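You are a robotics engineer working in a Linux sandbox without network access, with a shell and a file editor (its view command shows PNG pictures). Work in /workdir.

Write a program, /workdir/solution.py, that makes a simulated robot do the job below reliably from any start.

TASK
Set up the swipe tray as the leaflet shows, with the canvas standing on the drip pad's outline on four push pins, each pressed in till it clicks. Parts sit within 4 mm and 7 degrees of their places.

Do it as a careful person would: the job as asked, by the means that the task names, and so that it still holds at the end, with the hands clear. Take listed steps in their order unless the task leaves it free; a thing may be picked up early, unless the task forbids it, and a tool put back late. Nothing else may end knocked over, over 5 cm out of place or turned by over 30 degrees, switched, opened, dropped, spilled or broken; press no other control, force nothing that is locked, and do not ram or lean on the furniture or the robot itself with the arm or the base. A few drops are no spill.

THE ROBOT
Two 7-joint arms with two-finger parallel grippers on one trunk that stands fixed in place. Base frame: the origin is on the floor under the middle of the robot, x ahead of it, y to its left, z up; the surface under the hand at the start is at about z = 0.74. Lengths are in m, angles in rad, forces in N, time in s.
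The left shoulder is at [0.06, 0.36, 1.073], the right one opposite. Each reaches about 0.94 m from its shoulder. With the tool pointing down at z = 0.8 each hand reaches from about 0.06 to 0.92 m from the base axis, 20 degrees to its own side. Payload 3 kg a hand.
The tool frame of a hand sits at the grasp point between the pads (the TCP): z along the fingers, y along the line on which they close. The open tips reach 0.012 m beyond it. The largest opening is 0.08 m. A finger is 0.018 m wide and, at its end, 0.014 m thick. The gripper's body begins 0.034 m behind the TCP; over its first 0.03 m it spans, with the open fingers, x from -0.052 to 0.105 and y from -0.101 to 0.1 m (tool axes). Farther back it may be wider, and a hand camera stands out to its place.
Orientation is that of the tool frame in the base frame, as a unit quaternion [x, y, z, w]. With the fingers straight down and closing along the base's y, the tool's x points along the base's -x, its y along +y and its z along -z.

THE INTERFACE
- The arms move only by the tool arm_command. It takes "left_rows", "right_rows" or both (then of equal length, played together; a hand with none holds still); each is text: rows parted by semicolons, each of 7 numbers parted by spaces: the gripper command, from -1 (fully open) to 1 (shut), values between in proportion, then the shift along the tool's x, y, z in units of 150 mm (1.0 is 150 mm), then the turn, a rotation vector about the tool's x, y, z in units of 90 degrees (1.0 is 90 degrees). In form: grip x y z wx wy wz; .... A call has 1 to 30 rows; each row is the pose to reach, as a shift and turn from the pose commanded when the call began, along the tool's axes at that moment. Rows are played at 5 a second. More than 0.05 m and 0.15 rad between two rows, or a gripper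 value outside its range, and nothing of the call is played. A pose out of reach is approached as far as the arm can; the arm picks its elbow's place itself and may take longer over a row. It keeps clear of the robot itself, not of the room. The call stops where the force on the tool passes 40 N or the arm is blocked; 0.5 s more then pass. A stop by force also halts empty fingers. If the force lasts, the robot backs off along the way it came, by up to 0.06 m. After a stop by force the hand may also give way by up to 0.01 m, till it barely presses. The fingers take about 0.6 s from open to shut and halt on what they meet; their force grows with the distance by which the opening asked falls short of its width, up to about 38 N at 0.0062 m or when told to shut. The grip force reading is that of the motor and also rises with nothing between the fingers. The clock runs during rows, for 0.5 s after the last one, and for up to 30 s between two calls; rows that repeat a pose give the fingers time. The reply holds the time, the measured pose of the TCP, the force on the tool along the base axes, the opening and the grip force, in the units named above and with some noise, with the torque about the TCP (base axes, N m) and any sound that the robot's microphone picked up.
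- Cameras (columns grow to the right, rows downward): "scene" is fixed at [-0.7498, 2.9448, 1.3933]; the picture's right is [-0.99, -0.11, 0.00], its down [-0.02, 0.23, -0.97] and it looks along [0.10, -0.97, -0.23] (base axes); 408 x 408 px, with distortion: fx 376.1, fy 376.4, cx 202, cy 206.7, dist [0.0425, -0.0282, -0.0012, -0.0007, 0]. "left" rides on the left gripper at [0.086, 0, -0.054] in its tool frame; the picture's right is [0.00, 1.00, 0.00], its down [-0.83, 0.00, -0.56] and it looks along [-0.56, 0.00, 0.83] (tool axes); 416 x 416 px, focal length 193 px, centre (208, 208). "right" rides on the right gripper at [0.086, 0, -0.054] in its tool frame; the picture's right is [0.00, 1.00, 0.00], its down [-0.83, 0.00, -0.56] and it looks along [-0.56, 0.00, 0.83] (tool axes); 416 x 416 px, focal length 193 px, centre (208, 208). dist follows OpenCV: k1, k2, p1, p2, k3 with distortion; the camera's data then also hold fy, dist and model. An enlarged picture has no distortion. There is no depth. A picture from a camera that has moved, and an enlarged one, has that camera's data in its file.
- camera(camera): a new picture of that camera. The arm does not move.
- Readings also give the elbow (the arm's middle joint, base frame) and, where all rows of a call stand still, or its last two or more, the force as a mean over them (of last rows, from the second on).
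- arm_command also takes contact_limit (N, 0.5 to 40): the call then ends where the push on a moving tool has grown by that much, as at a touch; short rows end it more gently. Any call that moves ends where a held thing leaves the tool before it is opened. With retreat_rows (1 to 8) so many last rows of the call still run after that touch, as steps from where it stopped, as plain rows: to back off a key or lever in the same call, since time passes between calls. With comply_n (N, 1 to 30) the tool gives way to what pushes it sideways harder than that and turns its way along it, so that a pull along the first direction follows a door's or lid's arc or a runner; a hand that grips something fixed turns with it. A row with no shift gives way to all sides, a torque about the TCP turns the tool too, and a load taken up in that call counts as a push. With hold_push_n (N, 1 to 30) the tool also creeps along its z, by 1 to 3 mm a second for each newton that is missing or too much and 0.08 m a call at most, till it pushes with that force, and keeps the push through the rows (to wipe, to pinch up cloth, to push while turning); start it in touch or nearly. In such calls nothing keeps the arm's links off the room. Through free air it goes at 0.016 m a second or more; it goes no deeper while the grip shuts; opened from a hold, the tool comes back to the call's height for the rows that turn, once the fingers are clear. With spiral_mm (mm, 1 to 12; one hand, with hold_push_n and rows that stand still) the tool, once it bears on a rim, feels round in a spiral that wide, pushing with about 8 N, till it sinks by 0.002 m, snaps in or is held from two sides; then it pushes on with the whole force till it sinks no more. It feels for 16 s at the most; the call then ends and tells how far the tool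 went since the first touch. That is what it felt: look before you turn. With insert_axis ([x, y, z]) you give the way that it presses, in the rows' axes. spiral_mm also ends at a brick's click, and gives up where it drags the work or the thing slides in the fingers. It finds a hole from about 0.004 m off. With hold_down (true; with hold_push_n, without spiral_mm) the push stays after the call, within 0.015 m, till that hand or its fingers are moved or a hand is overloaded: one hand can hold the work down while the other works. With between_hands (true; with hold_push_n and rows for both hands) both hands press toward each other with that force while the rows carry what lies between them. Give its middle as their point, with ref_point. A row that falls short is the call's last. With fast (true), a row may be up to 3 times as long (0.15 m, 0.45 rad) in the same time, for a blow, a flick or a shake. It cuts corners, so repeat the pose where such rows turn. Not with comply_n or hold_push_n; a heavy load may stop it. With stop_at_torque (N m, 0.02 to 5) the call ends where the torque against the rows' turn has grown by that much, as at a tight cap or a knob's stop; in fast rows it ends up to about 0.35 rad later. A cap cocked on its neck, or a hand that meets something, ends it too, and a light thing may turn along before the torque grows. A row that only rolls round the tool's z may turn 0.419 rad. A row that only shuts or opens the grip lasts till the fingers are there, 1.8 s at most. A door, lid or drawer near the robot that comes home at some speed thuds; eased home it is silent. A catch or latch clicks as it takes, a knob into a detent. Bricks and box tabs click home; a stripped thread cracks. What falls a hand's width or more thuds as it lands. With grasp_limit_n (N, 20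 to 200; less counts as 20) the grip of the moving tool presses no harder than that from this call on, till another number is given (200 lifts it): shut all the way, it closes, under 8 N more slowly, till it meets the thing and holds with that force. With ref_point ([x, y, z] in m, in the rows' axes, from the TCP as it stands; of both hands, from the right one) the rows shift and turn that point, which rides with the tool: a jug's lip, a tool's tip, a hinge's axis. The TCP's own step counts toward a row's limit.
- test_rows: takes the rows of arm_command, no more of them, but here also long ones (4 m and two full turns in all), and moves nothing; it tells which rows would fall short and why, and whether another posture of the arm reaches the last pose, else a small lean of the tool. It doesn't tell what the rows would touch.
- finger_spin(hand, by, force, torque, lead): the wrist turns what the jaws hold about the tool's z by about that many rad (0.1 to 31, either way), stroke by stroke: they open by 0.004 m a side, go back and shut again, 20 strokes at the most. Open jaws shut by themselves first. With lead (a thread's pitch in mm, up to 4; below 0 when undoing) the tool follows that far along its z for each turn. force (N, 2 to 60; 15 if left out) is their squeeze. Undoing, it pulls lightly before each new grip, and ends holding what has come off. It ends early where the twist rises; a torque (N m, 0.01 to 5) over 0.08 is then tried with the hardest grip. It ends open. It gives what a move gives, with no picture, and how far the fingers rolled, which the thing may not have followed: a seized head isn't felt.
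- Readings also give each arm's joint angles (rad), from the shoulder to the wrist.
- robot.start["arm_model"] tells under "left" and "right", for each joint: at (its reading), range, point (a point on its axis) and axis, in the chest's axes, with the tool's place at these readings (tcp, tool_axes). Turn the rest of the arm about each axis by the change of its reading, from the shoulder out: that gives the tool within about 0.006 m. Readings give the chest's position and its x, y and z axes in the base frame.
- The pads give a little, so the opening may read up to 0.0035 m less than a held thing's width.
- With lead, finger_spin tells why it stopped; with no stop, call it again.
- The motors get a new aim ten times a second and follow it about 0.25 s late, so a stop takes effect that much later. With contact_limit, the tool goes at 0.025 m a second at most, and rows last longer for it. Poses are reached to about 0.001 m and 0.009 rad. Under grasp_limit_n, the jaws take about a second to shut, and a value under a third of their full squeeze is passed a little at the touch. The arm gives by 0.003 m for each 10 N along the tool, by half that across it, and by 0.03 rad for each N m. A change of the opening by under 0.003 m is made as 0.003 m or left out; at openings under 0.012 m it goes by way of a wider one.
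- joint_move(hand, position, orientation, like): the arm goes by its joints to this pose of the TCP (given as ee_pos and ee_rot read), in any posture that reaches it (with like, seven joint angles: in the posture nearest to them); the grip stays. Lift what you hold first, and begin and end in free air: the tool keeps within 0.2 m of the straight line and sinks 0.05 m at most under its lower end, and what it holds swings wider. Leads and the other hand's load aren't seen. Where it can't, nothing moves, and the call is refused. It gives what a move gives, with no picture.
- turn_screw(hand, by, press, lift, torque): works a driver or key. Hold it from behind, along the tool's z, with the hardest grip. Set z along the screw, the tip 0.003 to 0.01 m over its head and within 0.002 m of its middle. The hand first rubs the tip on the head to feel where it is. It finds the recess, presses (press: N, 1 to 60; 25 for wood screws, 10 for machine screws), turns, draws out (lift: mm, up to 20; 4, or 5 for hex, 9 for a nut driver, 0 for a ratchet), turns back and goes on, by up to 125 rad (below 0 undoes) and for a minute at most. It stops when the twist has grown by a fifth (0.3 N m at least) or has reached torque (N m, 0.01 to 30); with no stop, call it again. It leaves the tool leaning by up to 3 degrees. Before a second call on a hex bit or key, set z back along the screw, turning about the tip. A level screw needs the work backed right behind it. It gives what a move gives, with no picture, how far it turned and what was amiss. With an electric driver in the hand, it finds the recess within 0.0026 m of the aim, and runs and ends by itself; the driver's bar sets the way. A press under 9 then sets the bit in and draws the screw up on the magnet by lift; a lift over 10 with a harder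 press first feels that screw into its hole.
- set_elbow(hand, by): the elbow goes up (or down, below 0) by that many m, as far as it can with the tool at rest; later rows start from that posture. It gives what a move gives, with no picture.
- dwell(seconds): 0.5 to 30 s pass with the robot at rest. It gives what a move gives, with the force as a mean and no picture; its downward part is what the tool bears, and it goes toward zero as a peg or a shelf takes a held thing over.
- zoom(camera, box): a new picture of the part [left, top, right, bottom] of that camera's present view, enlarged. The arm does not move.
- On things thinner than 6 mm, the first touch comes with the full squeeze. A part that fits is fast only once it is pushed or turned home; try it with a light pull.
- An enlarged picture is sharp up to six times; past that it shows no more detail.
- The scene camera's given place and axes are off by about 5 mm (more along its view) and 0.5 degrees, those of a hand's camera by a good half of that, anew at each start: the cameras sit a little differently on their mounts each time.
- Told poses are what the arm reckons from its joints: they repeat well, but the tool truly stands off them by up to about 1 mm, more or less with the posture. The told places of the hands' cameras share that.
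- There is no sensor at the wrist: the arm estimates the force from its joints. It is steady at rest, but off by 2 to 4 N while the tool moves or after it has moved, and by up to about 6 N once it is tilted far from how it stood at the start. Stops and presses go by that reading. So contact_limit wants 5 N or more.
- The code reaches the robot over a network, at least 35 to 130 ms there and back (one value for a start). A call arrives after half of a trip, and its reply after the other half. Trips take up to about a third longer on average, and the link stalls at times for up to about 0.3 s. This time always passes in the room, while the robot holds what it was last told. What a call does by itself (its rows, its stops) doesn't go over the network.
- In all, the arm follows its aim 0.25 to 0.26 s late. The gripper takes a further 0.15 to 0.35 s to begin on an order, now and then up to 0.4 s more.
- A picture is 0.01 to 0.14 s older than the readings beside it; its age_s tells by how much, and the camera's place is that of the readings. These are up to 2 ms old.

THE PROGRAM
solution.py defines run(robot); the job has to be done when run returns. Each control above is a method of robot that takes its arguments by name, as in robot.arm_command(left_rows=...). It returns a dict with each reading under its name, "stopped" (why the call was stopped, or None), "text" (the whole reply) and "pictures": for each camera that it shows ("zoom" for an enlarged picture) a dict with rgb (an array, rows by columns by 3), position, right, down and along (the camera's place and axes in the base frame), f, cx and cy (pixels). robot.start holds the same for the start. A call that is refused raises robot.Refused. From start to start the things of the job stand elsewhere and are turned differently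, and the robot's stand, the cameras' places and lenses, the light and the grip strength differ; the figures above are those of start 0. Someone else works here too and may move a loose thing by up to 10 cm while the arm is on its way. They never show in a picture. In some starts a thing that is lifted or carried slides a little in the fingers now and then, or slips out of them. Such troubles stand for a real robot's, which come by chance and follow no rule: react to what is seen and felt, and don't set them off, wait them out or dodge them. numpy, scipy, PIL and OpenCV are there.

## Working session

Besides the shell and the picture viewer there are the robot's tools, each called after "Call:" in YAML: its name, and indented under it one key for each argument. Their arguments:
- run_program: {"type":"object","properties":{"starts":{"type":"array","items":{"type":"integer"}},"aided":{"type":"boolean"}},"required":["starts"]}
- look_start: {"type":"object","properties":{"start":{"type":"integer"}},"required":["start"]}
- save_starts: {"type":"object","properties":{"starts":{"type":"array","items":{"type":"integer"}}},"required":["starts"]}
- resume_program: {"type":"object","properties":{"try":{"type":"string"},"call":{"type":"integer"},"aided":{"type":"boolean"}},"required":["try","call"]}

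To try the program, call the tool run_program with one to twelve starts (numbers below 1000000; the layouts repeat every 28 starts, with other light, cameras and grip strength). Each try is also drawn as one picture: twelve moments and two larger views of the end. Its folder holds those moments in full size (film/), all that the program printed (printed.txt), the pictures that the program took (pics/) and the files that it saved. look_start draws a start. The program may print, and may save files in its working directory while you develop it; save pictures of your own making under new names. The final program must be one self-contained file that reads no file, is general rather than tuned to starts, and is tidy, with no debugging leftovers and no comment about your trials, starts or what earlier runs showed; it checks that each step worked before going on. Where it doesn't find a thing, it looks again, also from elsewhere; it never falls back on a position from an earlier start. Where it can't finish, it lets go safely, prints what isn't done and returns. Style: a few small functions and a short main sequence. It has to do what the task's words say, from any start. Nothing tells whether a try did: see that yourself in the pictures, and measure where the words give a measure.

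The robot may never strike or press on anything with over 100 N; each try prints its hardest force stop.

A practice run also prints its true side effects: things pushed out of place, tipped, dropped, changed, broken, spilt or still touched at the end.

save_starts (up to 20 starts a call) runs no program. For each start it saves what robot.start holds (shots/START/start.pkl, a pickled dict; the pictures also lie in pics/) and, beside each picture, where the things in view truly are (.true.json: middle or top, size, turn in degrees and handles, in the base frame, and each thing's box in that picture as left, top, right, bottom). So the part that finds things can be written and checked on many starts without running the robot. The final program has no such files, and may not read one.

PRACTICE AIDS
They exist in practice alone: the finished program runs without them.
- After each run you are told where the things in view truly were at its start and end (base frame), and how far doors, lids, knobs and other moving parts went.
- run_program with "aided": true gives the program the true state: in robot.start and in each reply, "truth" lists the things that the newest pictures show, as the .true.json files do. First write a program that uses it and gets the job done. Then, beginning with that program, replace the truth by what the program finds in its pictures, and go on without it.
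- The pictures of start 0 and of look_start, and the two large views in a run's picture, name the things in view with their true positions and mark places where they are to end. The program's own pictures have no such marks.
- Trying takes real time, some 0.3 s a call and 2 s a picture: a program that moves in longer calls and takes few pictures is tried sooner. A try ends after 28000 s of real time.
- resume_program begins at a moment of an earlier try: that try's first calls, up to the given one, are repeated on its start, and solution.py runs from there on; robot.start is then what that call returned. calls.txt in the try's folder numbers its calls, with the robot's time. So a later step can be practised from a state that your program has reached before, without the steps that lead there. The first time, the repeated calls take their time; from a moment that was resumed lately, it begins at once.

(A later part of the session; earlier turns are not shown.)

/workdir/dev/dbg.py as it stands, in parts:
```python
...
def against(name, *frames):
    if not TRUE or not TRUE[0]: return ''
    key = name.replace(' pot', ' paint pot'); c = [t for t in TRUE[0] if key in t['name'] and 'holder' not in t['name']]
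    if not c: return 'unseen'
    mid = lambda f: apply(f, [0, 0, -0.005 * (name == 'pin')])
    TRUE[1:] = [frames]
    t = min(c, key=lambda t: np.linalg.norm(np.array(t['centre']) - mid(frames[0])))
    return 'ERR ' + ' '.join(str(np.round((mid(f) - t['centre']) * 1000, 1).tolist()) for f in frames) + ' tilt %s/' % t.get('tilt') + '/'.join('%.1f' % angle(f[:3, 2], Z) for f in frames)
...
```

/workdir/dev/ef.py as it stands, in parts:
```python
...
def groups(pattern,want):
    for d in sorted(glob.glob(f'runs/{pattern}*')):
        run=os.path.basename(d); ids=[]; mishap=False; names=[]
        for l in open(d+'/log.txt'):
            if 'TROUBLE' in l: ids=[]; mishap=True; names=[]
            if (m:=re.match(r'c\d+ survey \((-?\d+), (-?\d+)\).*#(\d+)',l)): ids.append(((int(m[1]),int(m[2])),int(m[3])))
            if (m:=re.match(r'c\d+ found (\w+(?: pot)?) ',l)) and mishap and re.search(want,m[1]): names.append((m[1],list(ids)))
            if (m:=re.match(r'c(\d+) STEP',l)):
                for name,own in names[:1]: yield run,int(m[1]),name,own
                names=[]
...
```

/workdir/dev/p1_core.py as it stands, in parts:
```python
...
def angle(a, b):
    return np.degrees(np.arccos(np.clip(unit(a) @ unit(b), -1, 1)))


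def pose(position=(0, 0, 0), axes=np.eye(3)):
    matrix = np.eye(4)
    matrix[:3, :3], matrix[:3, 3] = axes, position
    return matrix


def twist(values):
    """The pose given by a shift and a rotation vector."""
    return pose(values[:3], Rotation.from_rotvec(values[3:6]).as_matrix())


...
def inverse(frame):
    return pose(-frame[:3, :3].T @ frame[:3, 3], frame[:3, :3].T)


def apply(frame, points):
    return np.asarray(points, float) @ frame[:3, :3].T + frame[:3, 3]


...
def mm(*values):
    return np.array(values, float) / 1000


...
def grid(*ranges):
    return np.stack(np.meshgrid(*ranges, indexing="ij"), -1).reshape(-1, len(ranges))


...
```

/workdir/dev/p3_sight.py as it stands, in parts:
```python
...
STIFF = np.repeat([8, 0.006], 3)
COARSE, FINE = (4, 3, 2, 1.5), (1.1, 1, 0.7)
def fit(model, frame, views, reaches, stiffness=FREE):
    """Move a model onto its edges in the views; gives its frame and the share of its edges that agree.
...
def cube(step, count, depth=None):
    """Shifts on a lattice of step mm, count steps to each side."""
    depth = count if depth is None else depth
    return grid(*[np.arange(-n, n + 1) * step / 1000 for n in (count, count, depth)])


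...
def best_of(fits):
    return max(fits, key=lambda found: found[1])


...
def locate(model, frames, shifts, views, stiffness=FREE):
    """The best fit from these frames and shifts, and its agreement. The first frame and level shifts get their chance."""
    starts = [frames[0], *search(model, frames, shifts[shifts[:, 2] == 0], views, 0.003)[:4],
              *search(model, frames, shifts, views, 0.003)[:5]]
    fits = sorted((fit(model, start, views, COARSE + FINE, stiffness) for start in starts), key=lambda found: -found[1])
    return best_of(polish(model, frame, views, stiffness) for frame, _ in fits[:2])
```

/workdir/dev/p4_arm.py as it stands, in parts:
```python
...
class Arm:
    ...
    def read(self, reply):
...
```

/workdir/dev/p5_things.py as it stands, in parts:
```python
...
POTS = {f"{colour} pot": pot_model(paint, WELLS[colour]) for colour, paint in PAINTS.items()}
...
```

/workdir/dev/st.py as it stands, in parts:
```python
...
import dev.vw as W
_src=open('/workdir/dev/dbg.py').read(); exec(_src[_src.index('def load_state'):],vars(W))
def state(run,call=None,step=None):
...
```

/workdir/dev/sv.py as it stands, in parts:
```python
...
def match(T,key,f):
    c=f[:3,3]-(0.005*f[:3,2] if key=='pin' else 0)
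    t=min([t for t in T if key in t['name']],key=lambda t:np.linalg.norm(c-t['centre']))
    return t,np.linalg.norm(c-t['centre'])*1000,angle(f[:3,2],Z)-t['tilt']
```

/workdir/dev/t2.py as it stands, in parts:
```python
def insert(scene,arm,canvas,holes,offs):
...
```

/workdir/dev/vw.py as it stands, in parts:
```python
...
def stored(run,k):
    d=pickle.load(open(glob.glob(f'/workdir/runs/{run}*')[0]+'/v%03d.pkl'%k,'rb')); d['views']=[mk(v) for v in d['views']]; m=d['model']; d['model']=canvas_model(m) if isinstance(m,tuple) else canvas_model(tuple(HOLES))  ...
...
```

```bash
cd /workdir && cat > /tmp/h1.py <<'E'
import sys; sys.path.insert(0,'/workdir')
from dev.st import *
import re
cases=[]
for r in sorted(glob.glob('runs/02[4-9]*')+glob.glob('runs/03*')):
    for l in open(r+'/log.txt'):
        m=re.match(r'c\d+ in hand (.*?) \[.*?\] (\S+) (\S+) \[.*#(\d+)$',l.strip())
        if m and float(m.group(2))<0.5 and m.group(1) not in('canvas',): cases.append((r[5:],int(m.group(4)),m.group(1)))
print(len(cases))
CAM=pose(mm(86,0,-54),np.column_stack([[0,1,0],[-.829,0,-.559],[-.559,0,.829]]))
def err(d,name,f):
    key=name.replace(' pot',' paint pot'); c=[t for t in d['truth'][0] if key in t['name'] and 'holder' not in t['name']]
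    if not c: return None
    mid=apply(f,[0,0,-0.005*(name=='pin')]); t=min(c,key=lambda t:np.linalg.norm(np.array(t['centre'])-mid))
    return '%4.1f/%3.0f'%(np.linalg.norm(mid-t['centre'])*1000,angle(f[:3,2],Z)-t.get('tilt',0))
for run,k,name in cases[int(sys.argv[1])::2]:
    d=stored(run,k); m=d['model']; v=d['views']; new,old=d['frames']
    if m is None: m=POTS[name]
    tool=v[0].told@inverse(CAM); pivot=tool[:3,3]
    spins=np.r_[grid((0,-8,8),(0,-4,4,*range(-56,57,8)),(0,)),grid((0,),(0,-16,16),range(-40,41,8))]
    swung=[tool@twist(np.r_[0,0,0,np.radians(s)])@inverse(tool)@old for s in spins]
    f,a=locate(m,swung,cube(3,3),v,STIFF/8)
    f2,a2=locate(m,swung,cube(3,3),v,STIFF/64)
    print(run,k,name,d['args'][3:5],'old',err(d,name,old),'was',err(d,name,new),'new',err(d,name,f),round(a,2),'loose',err(d,name,f2),round(a2,2),flush=True)
E
(python3 /tmp/h1.py 0 > /tmp/o0.txt &  python3 /tmp/h1.py 1 > /tmp/o1.txt; wait); cat /tmp/o0.txt /tmp/o1.txt | sed 's/_start/_/' | cut -c1-150
```

```text
66
025_0 52 pin ['0.4022', '0.7077'] old  1.8/ -0 was  2.2/  8 new  1.0/  4 0.75 loose  1.4/  4 0.8
025_6 34 pin ['0.3809', '0.7593'] old  1.9/  1 was  1.2/  1 new  1.2/  1 0.76 loose  1.2/  1 0.8
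025_6 57 pin ['0.2975', '0.6823'] old  7.1/-29 was 11.1/-37 new 14.6/-38 0.74 loose 19.3/-38 0.82
025_7 23 pin ['0.4555', '0.6718'] old  0.6/  0 was  7.3/-14 new  9.7/-27 0.77 loose 20.1/-35 0.83
025_7 31 pin ['0.3606', '0.7151'] old  1.4/  0 was  0.7/ -0 new  0.7/ -0 0.71 loose  0.6/ -0 0.72
025_7 61 pin ['0.3283', '0.756'] old  2.4/  2 was  0.7/  1 new  0.7/  1 0.76 loose  0.7/  1 0.77
025_7 106 white pot ['0.4911', '0.6215'] old  1.1/  0 was  0.6/  1 new  0.6/  1 0.63 loose  0.9/  0 0.65
026_1 27 pin ['0.4136', '0.7781'] old  1.7/  0 was  1.4/ -1 new  1.4/ -1 0.78 loose  2.6/ -3 0.83
026_1 50 pin ['0.3509', '0.7639'] old  1.5/  2 was  1.7/  1 new  1.7/  1 0.76 loose  1.9/  1 0.77
026_1 71 pin ['0.3405', '0.659'] old  1.8/ -2 was  4.3/  3 new  6.9/  5 0.6 loose  1.5/  0 0.76
026_1 95 pin ['0.2372', '0.7457'] old  3.4/ -0 was  1.9/ -0 new  1.9/ -0 0.74 loose  1.6/ -0 0.77
026_1 128 white pot ['0.2669', '0.6761'] old  1.3/  0 was  0.6/  0 new  0.6/  0 0.68 loose  0.6/  0 0.67
026_1 158 umber pot ['0.4813', '0.61'] old  7.5/-10 was 13.2/-10 new 14.2/ -6 0.59 loose 13.7/  0 0.59
026_1 175 stylus ['0.4852', '0.6052'] old  1.5/ -1 was  1.7/ -1 new  9.3/ -0 0.53 loose  4.5/  0 0.53
026_2 54 pin ['0.1737', '0.7691'] old  2.7/ -4 was  1.1/ -0 new  1.1/ -0 0.77 loose  1.3/ -1 0.77
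026_5 31 pin ['0.3125', '0.8256'] old  2.2/  4 was 11.5/-14 new 11.5/-14 0.83 loose  1.9/ -1 0.92
026_5 112 umber pot ['0.3166', '0.6998'] old  3.0/ -6 was  1.3/ -0 new  1.3/ -0 0.7 loose  1.3/ -0 0.71
026_6 28 pin ['0.291', '0.7721'] old  2.5/ -2 was  1.3/ -0 new 13.9/-29 0.47 loose  1.3/ -1 0.81
026_6 50 pin ['0.4062', '0.8344'] old  0.6/ -0 was  1.2/ -0 new  1.2/ -0 0.83 loose  1.2/ -0 0.84
026_6 60 pin ['0.3143', '0.809'] old  2.3/  2 was  8.2/-23 new  1.2/ -1 0.79 loose  1.6/ -2 0.79
026_6 76 pin ['0.4447', '0.8057'] old  1.5/  1 was  4.7/-14 new  4.7/-14 0.81 loose  1.8/ -1 0.93
026_6 96 pin ['0.4036', '0.8051'] old  1.5/  0 was  1.3/  0 new  1.3/  0 0.81 loose  1.3/  0 0.8
026_8 27 pin ['0.2381', '0.7338'] old  2.2/  0 was  0.5/  1 new  0.5/  1 0.74 loose  0.3/  1 0.74
026_8 41 pin ['0.3095', '0.7195'] old  2.6/ -1 was  0.6/  0 new  0.6/  0 0.71 loose  0.6/  0 0.7
026_9 47 pin ['0.3662', '0.7633'] old  3.0/  0 was  1.1/  1 new  1.1/  1 0.76 loose  0.6/  0 0.77
027_10 17 pin ['0.3245', '0.6508'] old  4.4/  0 was  1.6/ -1 new  1.9/  0 0.6 loose  1.3/ -1 0.63
030_20 22 pin ['0.4178', '0.6145'] old  2.9/ -1 was  8.3/ 43 new  6.1/ 43 0.63 loose 10.3/ 44 0.69
031_25 92 copper pot ['0.268', '0.5941'] old 19.3/-48 was  0.7/ -5 new  1.1/ -4 0.58 loose  0.6/ -6 0.63
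032_80 114 umber pot ['0.4691', '0.5891'] old  1.7/  1 was  1.4/  1 new 12.3/  9 0.58 loose 13.1/  7 0.58
033_100 31 pin ['0.3096', '0.7967'] old  7.5/  0 was  1.3/ -0 new  1.3/  0 0.78 loose  1.2/  0 0.78
033_102 105 yellow pot ['0.3304', '0.4504'] old 12.2/-37 was 10.5/-36 new  1.2/ -1 0.72 loose  1.2/ -1 0.72
033_103 84 copper pot ['0.3096', '0.7276'] old 24.5/-20 was  0.7/ -0 new  6.2/  2 0.45 loose  0.8/  0 0.75
033_105 47 pin ['0.3855', '0.6328'] old  3.6/  1 was  0.4/ -0 new  1.1/  1 0.61 loose  0.7/ -0 0.63
66
025_6 18 pin ['0.4054', '0.7059'] old  3.1/  1 was  1.3/ -1 new  1.3/ -1 0.7 loose 17.4/-36 0.79
025_6 52 pin ['0.4809', '0.7893'] old  0.4/  2 was  8.5/-25 new 10.0/-33 0.71 loose 18.8/-34 0.84
025_7 17 pin ['0.4188', '0.8046'] old  0.5/  1 was 11.2/-25 new  0.5/ -1 0.69 loose  6.4/-25 0.75
025_7 25 pin ['0.4838', '0.7245'] old  8.0/-13 was 14.1/-35 new 16.9/-35 0.78 loose 21.0/-35 0.82
025_7 55 pin ['0.3216', '0.8124'] old  3.2/  6 was  0.7/  1 new  1.1/  1 0.81 loose  0.7/  1 0.86
025_7 102 white pot ['0.4707', '0.7024'] old  0.7/  0 was  1.4/  2 new  2.0/  4 0.69 loose  1.6/  3 0.71
025_7 125 navy pot ['0.3549', '0.7263'] old  0.9/  0 was  1.6/  0 new  1.6/  0 0.72 loose  1.7/  0 0.72
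026_1 46 pin ['0.4208', '0.7382'] old  0.8/  3 was  1.7/  1 new  1.7/  1 0.74 loose  1.9/  1 0.74
026_1 61 pin ['0.2874', '0.7073'] old  1.5/ -0 was  1.0/ -0 new  1.0/ -0 0.71 loose  1.1/ -0 0.73
026_1 91 pin ['0.3834', '0.8206'] old  1.4/ -0 was  2.0/ -2 new  2.0/ -2 0.82 loose  2.4/ -2 0.84
026_1 101 pin ['0.3299', '0.7875'] old  0.6/  1 was  5.7/-17 new  5.7/-17 0.79 loose  3.3/ -2 0.86
026_1 156 umber pot ['0.3764', '0.5381'] old  0.6/ -1 was  7.4/  8 new  1.3/  1 0.84 loose  1.7/  2 0.83
026_1 170 card ['0.4211', '0.6094'] old  1.7/ -1 was  3.4/ -0 new  3.4/ -0 0.61 loose  3.6/ -1 0.6
026_2 35 pin ['0.2202', '0.7768'] old  1.2/  3 was  1.0/  1 new  1.0/  1 0.78 loose  1.0/  0 0.78
026_5 21 pin ['0.2764', '0.6932'] old  1.0/ -1 was  0.7/  0 new  0.7/  1 0.7 loose  3.1/  3 0.64
026_5 53 pin ['0.2428', '0.7567'] old  1.1/  3 was  0.7/  1 new  0.7/  1 0.76 loose  0.6/  1 0.76
026_6 21 pin ['0.3461', '0.7615'] old  1.5/  0 was  1.6/ -0 new  1.5/ -0 0.76 loose  1.5/ -0 0.8
026_6 40 pin ['0.3556', '0.7531'] old  1.4/  1 was  1.3/ -1 new  1.3/ -1 0.75 loose  1.1/ -1 0.76
026_6 54 pin ['0.4245', '0.7299'] old  1.4/ -3 was  1.5/  0 new  1.5/  0 0.73 loose  1.4/  0 0.73
026_6 70 pin ['0.3455', '0.7768'] old  0.5/  2 was  8.0/-14 new  8.3/-14 0.79 loose  2.0/ -1 0.87
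026_6 92 pin ['0.3694', '0.8053'] old  0.8/  0 was  1.6/  1 new  1.6/  1 0.81 loose  1.6/  1 0.82
026_6 140 copper pot ['0.4999', '0.7144'] old  2.7/ -2 was  0.9/  2 new  0.8/  2 0.73 loose  0.9/  2 0.72
026_8 37 pin ['0.3194', '0.8318'] old  0.8/  2 was  0.6/ -0 new  0.6/ -0 0.83 loose  1.7/ -1 0.94
026_9 31 pin ['0.4772', '0.6812'] old  0.6/  0 was  0.8/  0 new  0.8/  0 0.68 loose  0.8/  0 0.74
026_9 117 pin ['0.3176', '0.7121'] old  3.2/ -1 was  1.4/  1 new  1.4/  1 0.7 loose  1.2/ -0 0.73
027_12 114 pin ['0.3311', '0.734'] old  2.8/  2 was  0.4/ -0 new  6.9/-28 0.46 loose  0.4/ -1 0.74
030_21 19 pin ['0.2173', '0.6241'] old  1.7/ -4 was  0.9/ -2 new  8.6/-17 0.39 loose  0.5/ -1 0.66
032_78 152 yellow pot ['0.3273', '0.6872'] old 10.1/  0 was  0.7/  0 new  1.2/  1 0.64 loose  0.7/  0 0.68
032_82 104 teal pot ['0.3965', '0.5165'] old  3.2/-10 was  2.6/ -7 new  1.7/ -7 0.48 loose  1.7/ -0 0.74
033_101 108 copper pot ['0.1869', '0.681'] old 19.5/-46 was  0.7/ -4 new 10.6/-15 0.48 loose 14.3/-15 0.48
033_102 109 yellow pot ['0.3268', '0.5672'] old 10.6/-49 was  1.6/ -8 new  2.4/-26 0.42 loose  0.9/ -3 0.66
033_105 17 pin ['0.3205', '0.6542'] old  9.4/ -1 was  0.9/ -1 new  0.7/ -0 0.67 loose  0.4/ -0 0.67
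033_106 45 pin ['0.3246', '0.4446'] old  7.9/ -3 was  7.8/ -4 new  1.4/ -1 0.68 loose  1.1/ -1 0.7
```

```bash
cd /workdir && python3 - <<'E'
s=open('/tmp/h1.py').read()
a=s.index("    spins=np.r_")
s=s[:a]+'''    f0,a0=best_of([fit(m,old,v,FINE,STIFF),fit(m,old,v,COARSE+FINE,STIFF/8)])
    if a0>=0.5: continue
    out=[]
    for S in (STIFF/8,STIFF/40):
        fits=[(f0,a0+0.12)]
        for roll in (0,-8,8):
            spins=np.r_[grid((roll,),(0,-4,4,*range(-48,49,8)),(0,)),grid((roll,),(0,),range(-40,41,8))]
            swung=[tool@twist(np.r_[0,0,0,np.radians(s)])@inverse(tool)@old for s in spins]
            fits.append(locate(m,swung,cube(3,3),v,S))
        f,a=best_of(fits); out+=[err(d,name,f),round(float(a),2)]
    print(run,k,name,d['args'][3:5],'old',err(d,name,old),'was',err(d,name,new),out,flush=True)
'''
open('/tmp/h1.py','w').write(s)
E
(python3 /tmp/h1.py 0 > /tmp/o0.txt &  python3 /tmp/h1.py 1 > /tmp/o1.txt; wait); cat /tmp/o0.txt /tmp/o1.txt | sed 's/_start/_/' | cut -c1-150
```

```text
66
025_7 31 pin ['0.3606', '0.7151'] old  1.4/  0 was  0.7/ -0 [' 0.8/ -0', 0.71, ' 0.5/ -0', 0.71]
026_1 71 pin ['0.3405', '0.659'] old  1.8/ -2 was  4.3/  3 [' 1.9/  1', 0.71, ' 1.4/  0', 0.75]
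026_1 158 umber pot ['0.4813', '0.61'] old  7.5/-10 was 13.2/-10 ['13.9/ -3', 0.62, '12.9/ -7', 0.62]
026_6 28 pin ['0.291', '0.7721'] old  2.5/ -2 was  1.3/ -0 [' 1.3/ -0', 0.81, ' 1.3/ -0', 0.83]
027_10 17 pin ['0.3245', '0.6508'] old  4.4/  0 was  1.6/ -1 [' 1.6/ -1', 0.64, ' 1.3/ -1', 0.63]
030_20 22 pin ['0.4178', '0.6145'] old  2.9/ -1 was  8.3/ 43 ['10.3/ 44', 0.66, '10.4/ 45', 0.68]
031_25 92 copper pot ['0.268', '0.5941'] old 19.3/-48 was  0.7/ -5 [' 0.8/ -7', 0.63, ' 0.6/ -5', 0.63]
032_80 114 umber pot ['0.4691', '0.5891'] old  1.7/  1 was  1.4/  1 ['12.9/ 22', 0.61, ' 1.4/  3', 0.76]
033_100 31 pin ['0.3096', '0.7967'] old  7.5/  0 was  1.3/ -0 [' 1.3/  0', 0.8, ' 1.2/ -0', 0.79]
033_102 105 yellow pot ['0.3304', '0.4504'] old 12.2/-37 was 10.5/-36 [' 1.2/ -1', 0.72, ' 1.4/ -1', 0.74]
033_103 84 copper pot ['0.3096', '0.7276'] old 24.5/-20 was  0.7/ -0 [' 0.7/  0', 0.75, ' 0.8/  0', 0.75]
033_105 47 pin ['0.3855', '0.6328'] old  3.6/  1 was  0.4/ -0 [' 0.3/ -0', 0.63, ' 0.4/ -1', 0.65]
66
025_6 18 pin ['0.4054', '0.7059'] old  3.1/  1 was  1.3/ -1 [' 1.2/ -1', 0.71, '17.6/-36', 0.76]
025_7 25 pin ['0.4838', '0.7245'] old  8.0/-13 was 14.1/-35 ['16.9/-35', 0.78, '21.1/-35', 0.82]
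025_7 55 pin ['0.3216', '0.8124'] old  3.2/  6 was  0.7/  1 [' 0.7/  1', 0.86, ' 0.7/  1', 0.86]
026_1 156 umber pot ['0.3764', '0.5381'] old  0.6/ -1 was  7.4/  8 [' 1.8/  0', 0.5, ' 1.5/  1', 0.82]
027_12 114 pin ['0.3311', '0.734'] old  2.8/  2 was  0.4/ -0 [' 0.7/ -0', 0.72, ' 0.4/ -1', 0.74]
030_21 19 pin ['0.2173', '0.6241'] old  1.7/ -4 was  0.9/ -2 [' 1.0/ -1', 0.67, ' 0.5/ -2', 0.66]
032_78 152 yellow pot ['0.3273', '0.6872'] old 10.1/  0 was  0.7/  0 [' 0.7/  1', 0.7, ' 0.7/  0', 0.69]
032_82 104 teal pot ['0.3965', '0.5165'] old  3.2/-10 was  2.6/ -7 [' 1.7/ -0', 0.72, ' 1.7/ -0', 0.74]
033_101 108 copper pot ['0.1869', '0.681'] old 19.5/-46 was  0.7/ -4 [' 0.7/ -4', 0.68, ' 0.9/ -3', 0.68]
033_102 109 yellow pot ['0.3268', '0.5672'] old 10.6/-49 was  1.6/ -8 [' 0.9/ -2', 0.66, ' 1.2/ -1', 0.66]
033_105 17 pin ['0.3205', '0.6542'] old  9.4/ -1 was  0.9/ -1 [' 0.7/ -0', 0.67, ' 0.4/ -0', 0.68]
033_106 45 pin ['0.3246', '0.4446'] old  7.9/ -3 was  7.8/ -4 [' 1.9/ -2', 0.63, ' 1.1/ -1', 0.68]
```

```bash
cd /workdir && ls dev && wc -l dev/p*.py && cat dev/p1_core.py dev/p2_shapes.py dev/p3_sight.py
```

```text
b.sh
base.py
cal0.py
census.py
dbg.py
ed.py
ef.py
ev.py
lay.py
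layouts.pkl
layouts.py
lg.py
mock.py
p1_core.py
p2_shapes.py
p3_sight.py
p4_arm.py
p4b_ground.py
p5_things.py
p6_scene.py
p7_handle.py
p8_steps.py
p9_main.py
rs.sh
st.py
stub.py
sv.py
t1.py
t2.py
t3.py
vw.py
x_drop.py
x_once.py
  101 dev/p1_core.py
  127 dev/p2_shapes.py
  296 dev/p3_sight.py
  251 dev/p4_arm.py
   56 dev/p4b_ground.py
  191 dev/p5_things.py
  304 dev/p6_scene.py
  428 dev/p7_handle.py
  251 dev/p8_steps.py
   42 dev/p9_main.py
 2047 total
"""Set up the swipe tray: pins into the canvas, canvas onto the pad, pots, card and stylus."""
import contextlib
import functools
import itertools
import math

import cv2
import numpy as np
from scipy import ndimage, optimize, spatial
from scipy.spatial.transform import Rotation

X, Y, Z = np.eye(3)
DOWN = np.diag([-1.0, 1.0, -1.0])


# ---------------------------------------------------------------- geometry

class Trouble(Exception):
    """A step went otherwise than planned."""


class OutOfReach(Trouble):
    """An arm cannot get to where it was sent."""


def unit(v):
    v = np.asarray(v, float)
    return v / np.maximum(np.linalg.norm(v, axis=-1, keepdims=True), 1e-12)


def turn(axis, degrees):
    return Rotation.from_rotvec(unit(axis) * np.radians(degrees)).as_matrix()


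def angle(a, b):
    return np.degrees(np.arccos(np.clip(unit(a) @ unit(b), -1, 1)))


def pose(position=(0, 0, 0), axes=np.eye(3)):
    matrix = np.eye(4)
    matrix[:3, :3], matrix[:3, 3] = axes, position
    return matrix


def twist(values):
    """The pose given by a shift and a rotation vector."""
    return pose(values[:3], Rotation.from_rotvec(values[3:6]).as_matrix())


def untwist(frame):
    return np.r_[frame[:3, 3], Rotation.from_matrix(frame[:3, :3]).as_rotvec()]


def inverse(frame):
    return pose(-frame[:3, :3].T @ frame[:3, 3], frame[:3, :3].T)


def apply(frame, points):
    return np.asarray(points, float) @ frame[:3, :3].T + frame[:3, 3]


def shifted(frame, shift):
    return pose(frame[:3, 3] + shift, frame[:3, :3])


def heading(frame):
    return np.degrees(np.arctan2(frame[1, 0], frame[0, 0]))


def apart(first, second, metres, degrees):
    """Whether two frames differ by more than that."""
    off = untwist(inverse(first) @ second)
    return np.linalg.norm(off[:3]) > metres or np.degrees(np.linalg.norm(off[3:])) > degrees


def midway(first, second):
    return first @ twist(untwist(inverse(first) @ second) / 2)


def between(start, end, step=0.04, degrees=7.5):
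    """Poses along the straight way from start (left out) to end."""
    way = untwist(inverse(start) @ end)
    count = max(np.linalg.norm(way[:3]) / step, np.degrees(np.linalg.norm(way[3:])) / degrees, 1)
    return [start @ twist(way * part) for part in np.linspace(0, 1, int(np.ceil(count)) + 1)[1:]]


def mm(*values):
    return np.array(values, float) / 1000


def aligning(source, target):
    """The least rotation that takes one direction to another."""
    return Rotation.align_vectors([target], [source])[0].as_matrix()


def grid(*ranges):
    return np.stack(np.meshgrid(*ranges, indexing="ij"), -1).reshape(-1, len(ranges))


def spaced(low, high, step):
    return np.linspace(low, high, int(np.ceil((high - low) / step - 1e-6)) + 1)


# ---------------------------------------------------------------- shapes (given in mm)

class Block:
    """A box, by its extent along x, y and z."""

    def __init__(self, *spans):
        self.low, self.high = mm(*spans).T

    def holds(self, points):
        return np.all((points > self.low) & (points < self.high), -1)

    def surface(self, step):
        sides = [spaced(low, high, step) for low, high in zip(self.low, self.high)]
        return np.concatenate([grid(*sides[:k], sides[k][[0, -1]], *sides[k + 1:]) for k in range(3)])

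    def curves(self, eye):
        ends = list(zip(self.low, self.high))
        lines = [grid(*ends[:k], spaced(*ends[k], 0.004)[1:-1], *ends[k + 1:]) for k in range(3)]
        return np.concatenate(lines), np.repeat(np.eye(3), [len(line) for line in lines], 0)


class Ridge(Block):
    """A box that narrows along x to a ridge at x = 0."""

    def surface(self, step):
        points = super().surface(step)
        points[:, 0] *= 1 - points[:, 2] / self.high[2]
        return points


class Rounded(Block):
    """A box swollen by a radius, which rounds its edges."""

    def __init__(self, *spans, radius):
        super().__init__(*spans)
        self.radius = radius / 1000

    def holds(self, points, slack=0):
        return np.linalg.norm(points - np.clip(points, self.low, self.high), axis=-1) < self.radius - slack

    def surface(self, step):
        points = super().surface(step)
        return points + self.radius * unit((points >= self.high) * 1.0 - (points <= self.low))

    def curves(self, eye):
        points, tangents = super().curves(eye)
        out = self.radius * unit(np.cross(tangents, points - eye))
        points, tangents = joined((points + out, tangents), (points - out, tangents))
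        outside = ~self.holds(points, 1e-6)
        return points[outside], tangents[outside]


class Lathe:
    """A solid of revolution about z, by heights and radii."""

    def __init__(self, *profile, at=(0, 0)):
        self.heights, self.radii = mm(*profile).T
        self.at = mm(*at, 0)

    def holds(self, points):
        points = points - self.at
        return np.hypot(points[..., 0], points[..., 1]) < np.interp(points[..., 2], self.heights, self.radii, -1, -1)

    def surface(self, step):
        corners = np.c_[np.r_[0, self.radii, 0], np.r_[self.heights[0], self.heights, self.heights[-1]]]
        profile = np.concatenate([a + np.outer(spaced(0, 1, step / (np.linalg.norm(b - a) + 1e-9)), b - a)
                                  for a, b in zip(corners, corners[1:])])
        return self.at + np.concatenate([ring(r, h, int(6.3 * r / step) + 3)[0] for r, h in profile])

    def curves(self, eye):
        """The rims, and the lines along which the flanks turn away from the eye."""
        eye = eye - self.at
        found = [ring(r, h, int(2600 * r)) for r, h in zip(self.radii, self.heights)]
        for h, rise, r, flare in zip(self.heights, np.diff(self.heights), self.radii, np.diff(self.radii)):
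            cosine = (r + flare / rise * (eye[2] - h)) / np.hypot(eye[0], eye[1])
            parts = spaced(0, 1, 0.002 / np.hypot(rise, flare))[1:-1, None]
            for sign in (-1, 1) if abs(cosine) < 1 else ():
                bearing = np.arctan2(eye[1], eye[0]) + sign * np.arccos(cosine)
                out = np.array([np.cos(bearing), np.sin(bearing), 0])
                line = flare * out + rise * Z
                found.append((r * out + h * Z + parts * line, unit(line) + 0 * parts))
        points, tangents = map(np.concatenate, zip(*found))
        return points + self.at, tangents


def ring(radius, height, count, at=(0, 0)):
    """Points on a level circle with their tangents, clockwise from above."""
    bearing = np.linspace(0, 2 * np.pi, count, endpoint=False)
    out = np.c_[np.cos(bearing), np.sin(bearing), 0 * bearing]
    return radius * out + [*at, height], np.cross(out, Z)


def polyline(corners, step=0.008):
    """Points along a line through the corners, with their tangents."""
    sides = [(a + np.outer(spaced(0, 1, step / np.linalg.norm(b - a))[1:-1], b - a), unit(b - a))
             for a, b in zip(corners, corners[1:])]
    return np.concatenate([p for p, _ in sides]), np.concatenate([t + 0 * p for p, t in sides])


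def polygon(corners, step):
    return polyline([*corners, corners[0]], step)


def rectangle(xs, ys, height, step=0.008):
    return polygon(mm(*[(xs[i], ys[j], height) for i, j in ((0, 0), (0, 1), (1, 1), (1, 0))]), step)


def joined(*curves):
    return tuple(map(np.concatenate, zip(*curves)))


def skin_of(solids, step):
    return np.concatenate([solid.surface(step) for solid in solids])


def hand_blocks(opening):
    """The gripper in its tool frame: the fingers first, then the body with its cameras."""
    fingers = []
    for inner, outer, wide, zs in ((0, 15, 9, (-8, 11.3)), (5, 21, 10, (-17, -8)), (10, 26.5, 11, (-37, -17))):
        inner, outer = inner + 500 * opening + 0.01, outer + 500 * opening
        fingers += [Block((-wide, wide), ys, zs) for ys in ((inner, outer), (-outer, -inner))]
    body = [Block((-21, 21), (-104, 104), (-115, -36)), Block((-52, -28), (-17, 17), (-86, -48)),
            Block((20, 80), (-6, 6), (-102, -70)), Block((76, 99), (-14, 14), (-86, -52)),
            Block((99, 111), (-14, 14), (-82, -63)), Lathe((-265, 50), (-110, 46))]
    return fingers, body


# ---------------------------------------------------------------- pictures

class View:
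    """A picture with its camera, and a mask of what the hand leaves free."""

    def __init__(self, picture, mount, balance=1):
        self.rgb = np.asarray(picture["rgb"] * balance, np.float32)
        axes = np.column_stack([picture[name] for name in ("right", "down", "along")])
        self.told = pose(picture["position"], Rotation.from_matrix(axes).as_matrix())
        self.frame = self.told @ mount
        self.focal = picture["f"]
        self.centre = np.array([picture["cx"], picture["cy"]]) - 0.5
        self.free = np.ones(self.rgb.shape[:2], np.uint8)
        self.blurred, self.trust, self.screen = {}, 10, None

    @property
    def eye(self):
        return self.frame[:3, 3]

    def pixels(self, points):
        local = (np.asarray(points) - self.eye) @ self.frame[:3, :3]
        return self.centre + self.focal * local[..., :2] / np.maximum(local[..., 2:], 0.002)

    def screened(self, points):
        """Which points lie behind the things on the view's map, if it has one."""
        if not self.screen:
            return np.zeros(len(points), bool)
        rays = points[:, None] + mm(*range(0, 60, 3))[:, None] * unit(self.eye - points)[:, None]
        return np.any(self.screen.height(rays) > np.maximum(rays[..., 2], self.screen.table + 0.014) + 0.002, 1)

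    def hide(self, points):
        """Mask the convex outline of these points."""
        cv2.fillConvexPoly(self.free, cv2.convexHull(np.round(self.pixels(points)).astype(np.int32)), 0)
        self.blurred = {}

    def hide_hand(self, tool, opening):
        fingers, body = hand_blocks(opening)
        for block in fingers + body[:1]:
            self.hide(apply(tool, block.surface(1)))

    def colours(self, points, blur=0):
        """The colours seen at points in the room; NaN where they are hidden or outside."""
        blur = round(2 * blur) / 2
        if blur not in self.blurred:
            image = cv2.GaussianBlur(self.rgb, (0, 0), blur) if blur else self.rgb
            self.blurred[blur] = np.where(self.free[..., None], image, np.float32(np.nan))
        flat = self.pixels(points).reshape(-1, 2).astype(np.float32)
        padded = np.resize(flat, (len(flat) // 2048 + 1, 2048, 2))
        found = cv2.remap(self.blurred[blur], padded, None, cv2.INTER_LINEAR, borderValue=(np.nan,) * 4)
        return found.reshape(-1, 3)[:len(flat)].reshape(np.shape(points))


def share(first, second, floor=25):
    return (first - second) / (first + second + floor)


def green(rgb):
    r, g, b = np.moveaxis(rgb, -1, 0)
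    return np.clip(5 * np.minimum(share(g, r) - 0.03, 1.5 * share(g, b)), 0, 1)


def red(rgb):
    r, g, b = np.moveaxis(rgb, -1, 0)
    return np.clip(6 * (share(r, g) - 0.2), 0, 1) * np.clip(3 - 8 * share(g, b), 0, 1)


def purple(rgb):
    r, g, b = np.moveaxis(rgb, -1, 0)
    return np.clip(10 * np.minimum(share(b, g), 2 * share(r, g)), 0, 1)


def painted(paint):
    """A feature: how much a colour is like this glossy paint, in light or in shade, or under some glare."""
    def likeness(rgb, colour):
        shade = np.clip(rgb @ colour / (colour @ colour), 0.65, 1.35)[..., None] * colour
        spread = 0.03 + np.std(colour) / np.mean(colour) / 3
        return np.exp(-np.sum((rgb - shade) ** 2, -1) / np.sum(shade ** 2, -1) / spread ** 2)

    glaring = np.hypot(paint, 45)
    return lambda rgb: np.maximum(likeness(rgb, paint), 0.8 * likeness(rgb, glaring))


def wooden(rgb):
    return 6 * share(rgb[..., 0], rgb[..., 2])


def bluish(rgb):
    return -wooden(rgb)


def bright(rgb):
    return np.log(rgb.mean(-1) + 10)


def dark(rgb):
    return -bright(rgb)


def edge_of(feature):
    """A cue: the feature is stronger inside an edge than outside."""
    return lambda inner, middle, outer: feature(inner) - feature(outer)


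def line_of(feature):
    """A cue: the feature is stronger on a line than on both its sides."""
    return lambda inner, middle, outer: feature(middle) - np.maximum(feature(inner), feature(outer))


def any_edge(inner, middle, outer):
    return 4 * np.linalg.norm(share(inner, outer), axis=-1)


class Model:
    """What a thing looks like: solids whose outline shows by a cue, and marks that show by their own.

    A hollow thing gives the solids that it truly consists of as its walls."""

    def __init__(self, solids, cue=None, marks=(), walls=None):
        self.solids, self.cue, self.marks = solids, cue, marks
        self.skin, self.shell = skin_of(walls or solids, 0.002), skin_of(solids, 0.005)
        self.hull = self.shell[spatial.ConvexHull(self.shell).vertices]
        self.radius = np.linalg.norm(self.hull, axis=1).max()

    def outline(self, eye):
        """The points of the silhouette with their outward normals, and those of the creases within it."""
        points, tangents = joined(*[solid.curves(eye) for solid in self.solids])
        rays = unit(points - eye)
        normals = unit(np.cross(tangents, rays))
        depths = 2 * self.radius * np.linspace(-1, 1, 41) ** 3
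        along = points[:, None] + depths[:, None] * rays[:, None]
        outer, inner = (np.any([solid.holds(along + side * normals[:, None]) for solid in self.solids], 0)
                        for side in (0.0003, -0.0003))
        border = outer.any(1) != inner.any(1)
        crease = ~border & ~(outer & inner)[:, depths < -0.0005].any(1)
        normals = np.where(inner.any(1)[:, None], normals, -normals)
        return (points[border], normals[border]), (points[crease], normals[crease])

    def edges(self, frame, view, fine=False):
        """For each cue the points to look at, their normals across the line of sight, and its width."""
        eye = apply(inverse(frame), view.eye)
        found = []
        if self.cue:
            border, creases = self.outline(eye)
            found = [(*joined(border, creases), any_edge, 0) if fine else (*border, self.cue, 0)]
        for (points, tangents), cue, width in self.marks if eye[2] > 0 or not self.cue else ():
            found.append((points, unit(np.cross(tangents, points - eye)), cue, width))
        return [(apply(frame, points), normals @ frame[:3, :3].T, cue, width)
                for points, normals, cue, width in found if len(points)]


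def trace(view, points, normals, cue, width, reach):
    """How far along each normal the cue is strongest, and how strong it is there (NaN where hidden)."""
    pixel = np.linalg.norm(points.mean(0) - view.eye) / view.focal
    step = max(reach / 16, pixel / 4)
    gap = int(np.ceil(max(width, 1.3 * pixel, reach / 8) / step))
    count = max(int(reach / step), 3)
    offsets = step * np.arange(-count - gap, count + gap + 1)
    colours = view.colours(points[:, None] + offsets[:, None] * normals[:, None])
    colours = ndimage.convolve1d(colours, np.ones(gap | 1) / (gap | 1), axis=1, mode="nearest")
    response = cue(colours[:, :-2 * gap], colours[:, gap:-gap], colours[:, 2 * gap:])
    hidden = np.isnan(response[:, count - 1:count + 2]).any(1)
    response, offsets = np.nan_to_num(response), offsets[gap:-gap]
    best = (response / (response.max(1, keepdims=True) + 0.3) * (1 - 0.4 * (offsets / reach) ** 2)).argmax(1)
    strength = response[np.arange(len(best)), best]
    near = np.abs(np.arange(len(offsets)) - best[:, None]) <= gap
    weights = near * np.maximum(response - 0.6 * strength[:, None], 0) + 1e-9
    return weights @ offsets / weights.sum(1), np.where(hidden, np.nan, strength)


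def observe(model, frame, view, reach):
    """The model's edges in a view: points, normals, how far off they show and how clearly.

    Every fourth point behind a known thing stays in as unseen, or a model would gain by hiding."""
    found = []
    for points, normals, cue, width in model.edges(frame, view, fine=reach < 0.0012):
        offsets, strength = trace(view, points, normals, cue, width, reach)
        screened = view.screened(points)
        seen = ~np.isnan(strength) & (~screened | (np.arange(len(points)) % 4 == 0))
        weights = np.clip(5 * strength - 0.25, 0, 1) * ~screened
        found.append((points[seen], normals[seen], offsets[seen], weights[seen]))
    return joined(*found)


def levers(points, normals, frame):
    """How far points move along their normals for a small shift and turn of a frame that carries them."""
    return np.c_[normals, np.cross(points - frame[:3, 3], normals)]


def nudged(frame, change):
    return pose(frame[:3, 3] + change[:3], twist(change)[:3, :3] @ frame[:3, :3])


def robust_solve(rows, offsets, weights, scale, stiffness):
    change = np.zeros(rows.shape[1])
    for spread in scale * np.array([2, 1, 0.7, 0.5, 0.4]):
        trust = weights / (1 + ((offsets - rows @ change) / spread) ** 2) ** 2
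        change = np.linalg.solve(rows.T @ (rows * trust[:, None]) + np.diag(stiffness), rows.T @ (trust * offsets))
    return change


FREE = np.array([1, 1, 1, 1e-4, 1e-4, 1e-4]) * 0.02
LEVEL = FREE + [0, 0, 0, 1e6, 1e6, 0]
FLAT = LEVEL + [0, 0, 1e6, 0, 0, 0]
STIFF = np.repeat([8, 0.006], 3)
COARSE, FINE = (4, 3, 2, 1.5), (1.1, 1, 0.7)


def fit(model, frame, views, reaches, stiffness=FREE):
    """Move a model onto its edges in the views; gives its frame and the share of its edges that agree.

    Each view may slip a little against the others, as the arm's told poses do."""
    slips, trusts = np.zeros((len(views), 3)), np.repeat([view.trust for view in views], 3)
    for reach in mm(*reaches):
        found = []
        for own, slip, view in zip(np.eye(len(views)), slips, views):
            points, normals, offsets, weights = observe(model, shifted(frame, slip), view, reach)
            found.append((np.c_[levers(points, normals, frame), np.kron(own, normals)], offsets, weights))
        rows, offsets, weights = joined(*found)
        change = robust_solve(rows, offsets, weights, reach / 2, np.r_[stiffness, trusts])
        frame, slips = nudged(frame, change), slips + change[6:].reshape(-1, 3)
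    agree = weights * np.exp(-((offsets - rows @ change) / (0.4 * reach)) ** 2)
    return frame, agree.sum() / max(len(agree), 30)


def slide(model, frame, view, reaches):
    """A flat fit in one far view, rated by a free one, which allows for the camera's own error."""
    frame = fit(model, frame, [view], reaches, FLAT)[0]
    return frame, fit(model, frame, [view], (reaches[-1], 0.85 * reaches[-1]))[1]


def refit(model, frame, view, reaches):
    """A flat fit in one view, with the agreement in the direction where the edges agree least."""
    frame, agreement = fit(model, frame, [view], reaches, FLAT + STIFF / 4)
    _, normals, offsets, weights = observe(model, frame, view, 0.002)
    facing = (normals @ ring(1, 0, 24)[0].T) ** 2
    return frame, min(agreement, *((weights * (np.abs(offsets) < 0.001)) @ facing + 4) / (facing.sum(0) + 4))


def scores(model, frame, shifts, views, slack):
    """How well the model's edges show within slack of their places, for each shift of its frame."""
    total, count = 0, 1e-9
    for view in views:
        pixel = np.linalg.norm(frame[:3, 3] - view.eye) / view.focal
        for points, normals, cue, width in model.edges(frame, view, fine=slack < 0.0012):
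            pick = slice(None, None, int(len(points) * slack / 0.12) + 1)
            spots, across = points[pick] + shifts[:, None], max(width, slack, pixel) * normals[pick]
            response = cue(*view.colours(np.array([spots - across, spots, spots + across]), 0.4 * slack / pixel))
            total = total + np.nansum(np.sqrt(np.clip(response, 0, 1)), 1)
            count = count + np.sum(np.where(np.isnan(response), 0.3, 1), 1)
    return total / count + np.zeros(len(shifts))


def search(model, frames, shifts, views, slack):
    """Each frame at its best shift, the best of them first."""
    tables = [scores(model, frame, shifts, views, slack) for frame in frames]
    order = np.argsort([-table.max() for table in tables])
    return [shifted(frames[k], shifts[tables[k].argmax()]) for k in order]


def cube(step, count, depth=None):
    """Shifts on a lattice of step mm, count steps to each side."""
    depth = count if depth is None else depth
    return grid(*[np.arange(-n, n + 1) * step / 1000 for n in (count, count, depth)])


def turned(frame, yaws):
    return [pose(frame[:3, 3], turn(Z, yaw) @ frame[:3, :3]) for yaw in yaws]


def best_of(fits):
    return max(fits, key=lambda found: found[1])


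def polish(model, frame, views, stiffness=FREE):
    """A fine fit that also tries the near neighbours of a frame, since edges that lie close are easily mistaken."""
    best = fit(model, frame, views, FINE, stiffness)
    loose = np.diag(stiffness < 1)[3:][stiffness[3:] < 1] * 0.002 / model.radius
    shifts = cube(1.2, 3, 3 * (stiffness[2] < 1))
    for _ in range(3):
        frames = [nudged(best[0], change) for change in (np.zeros(6), *loose, *-loose)]
        starts = search(model, frames, shifts, views, 0.001)[:3]
        rival = best_of(fit(model, start, views, FINE, stiffness) for start in starts)
        if rival[1] < best[1] + 0.01:
            break
        best = rival
    return best


def locate(model, frames, shifts, views, stiffness=FREE):
    """The best fit from these frames and shifts, and its agreement. The first frame and level shifts get their chance."""
    starts = [frames[0], *search(model, frames, shifts[shifts[:, 2] == 0], views, 0.003)[:4],
              *search(model, frames, shifts, views, 0.003)[:5]]
    fits = sorted((fit(model, start, views, COARSE + FINE, stiffness) for start in starts), key=lambda found: -found[1])
    return best_of(polish(model, frame, views, stiffness) for frame, _ in fits[:2])
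```

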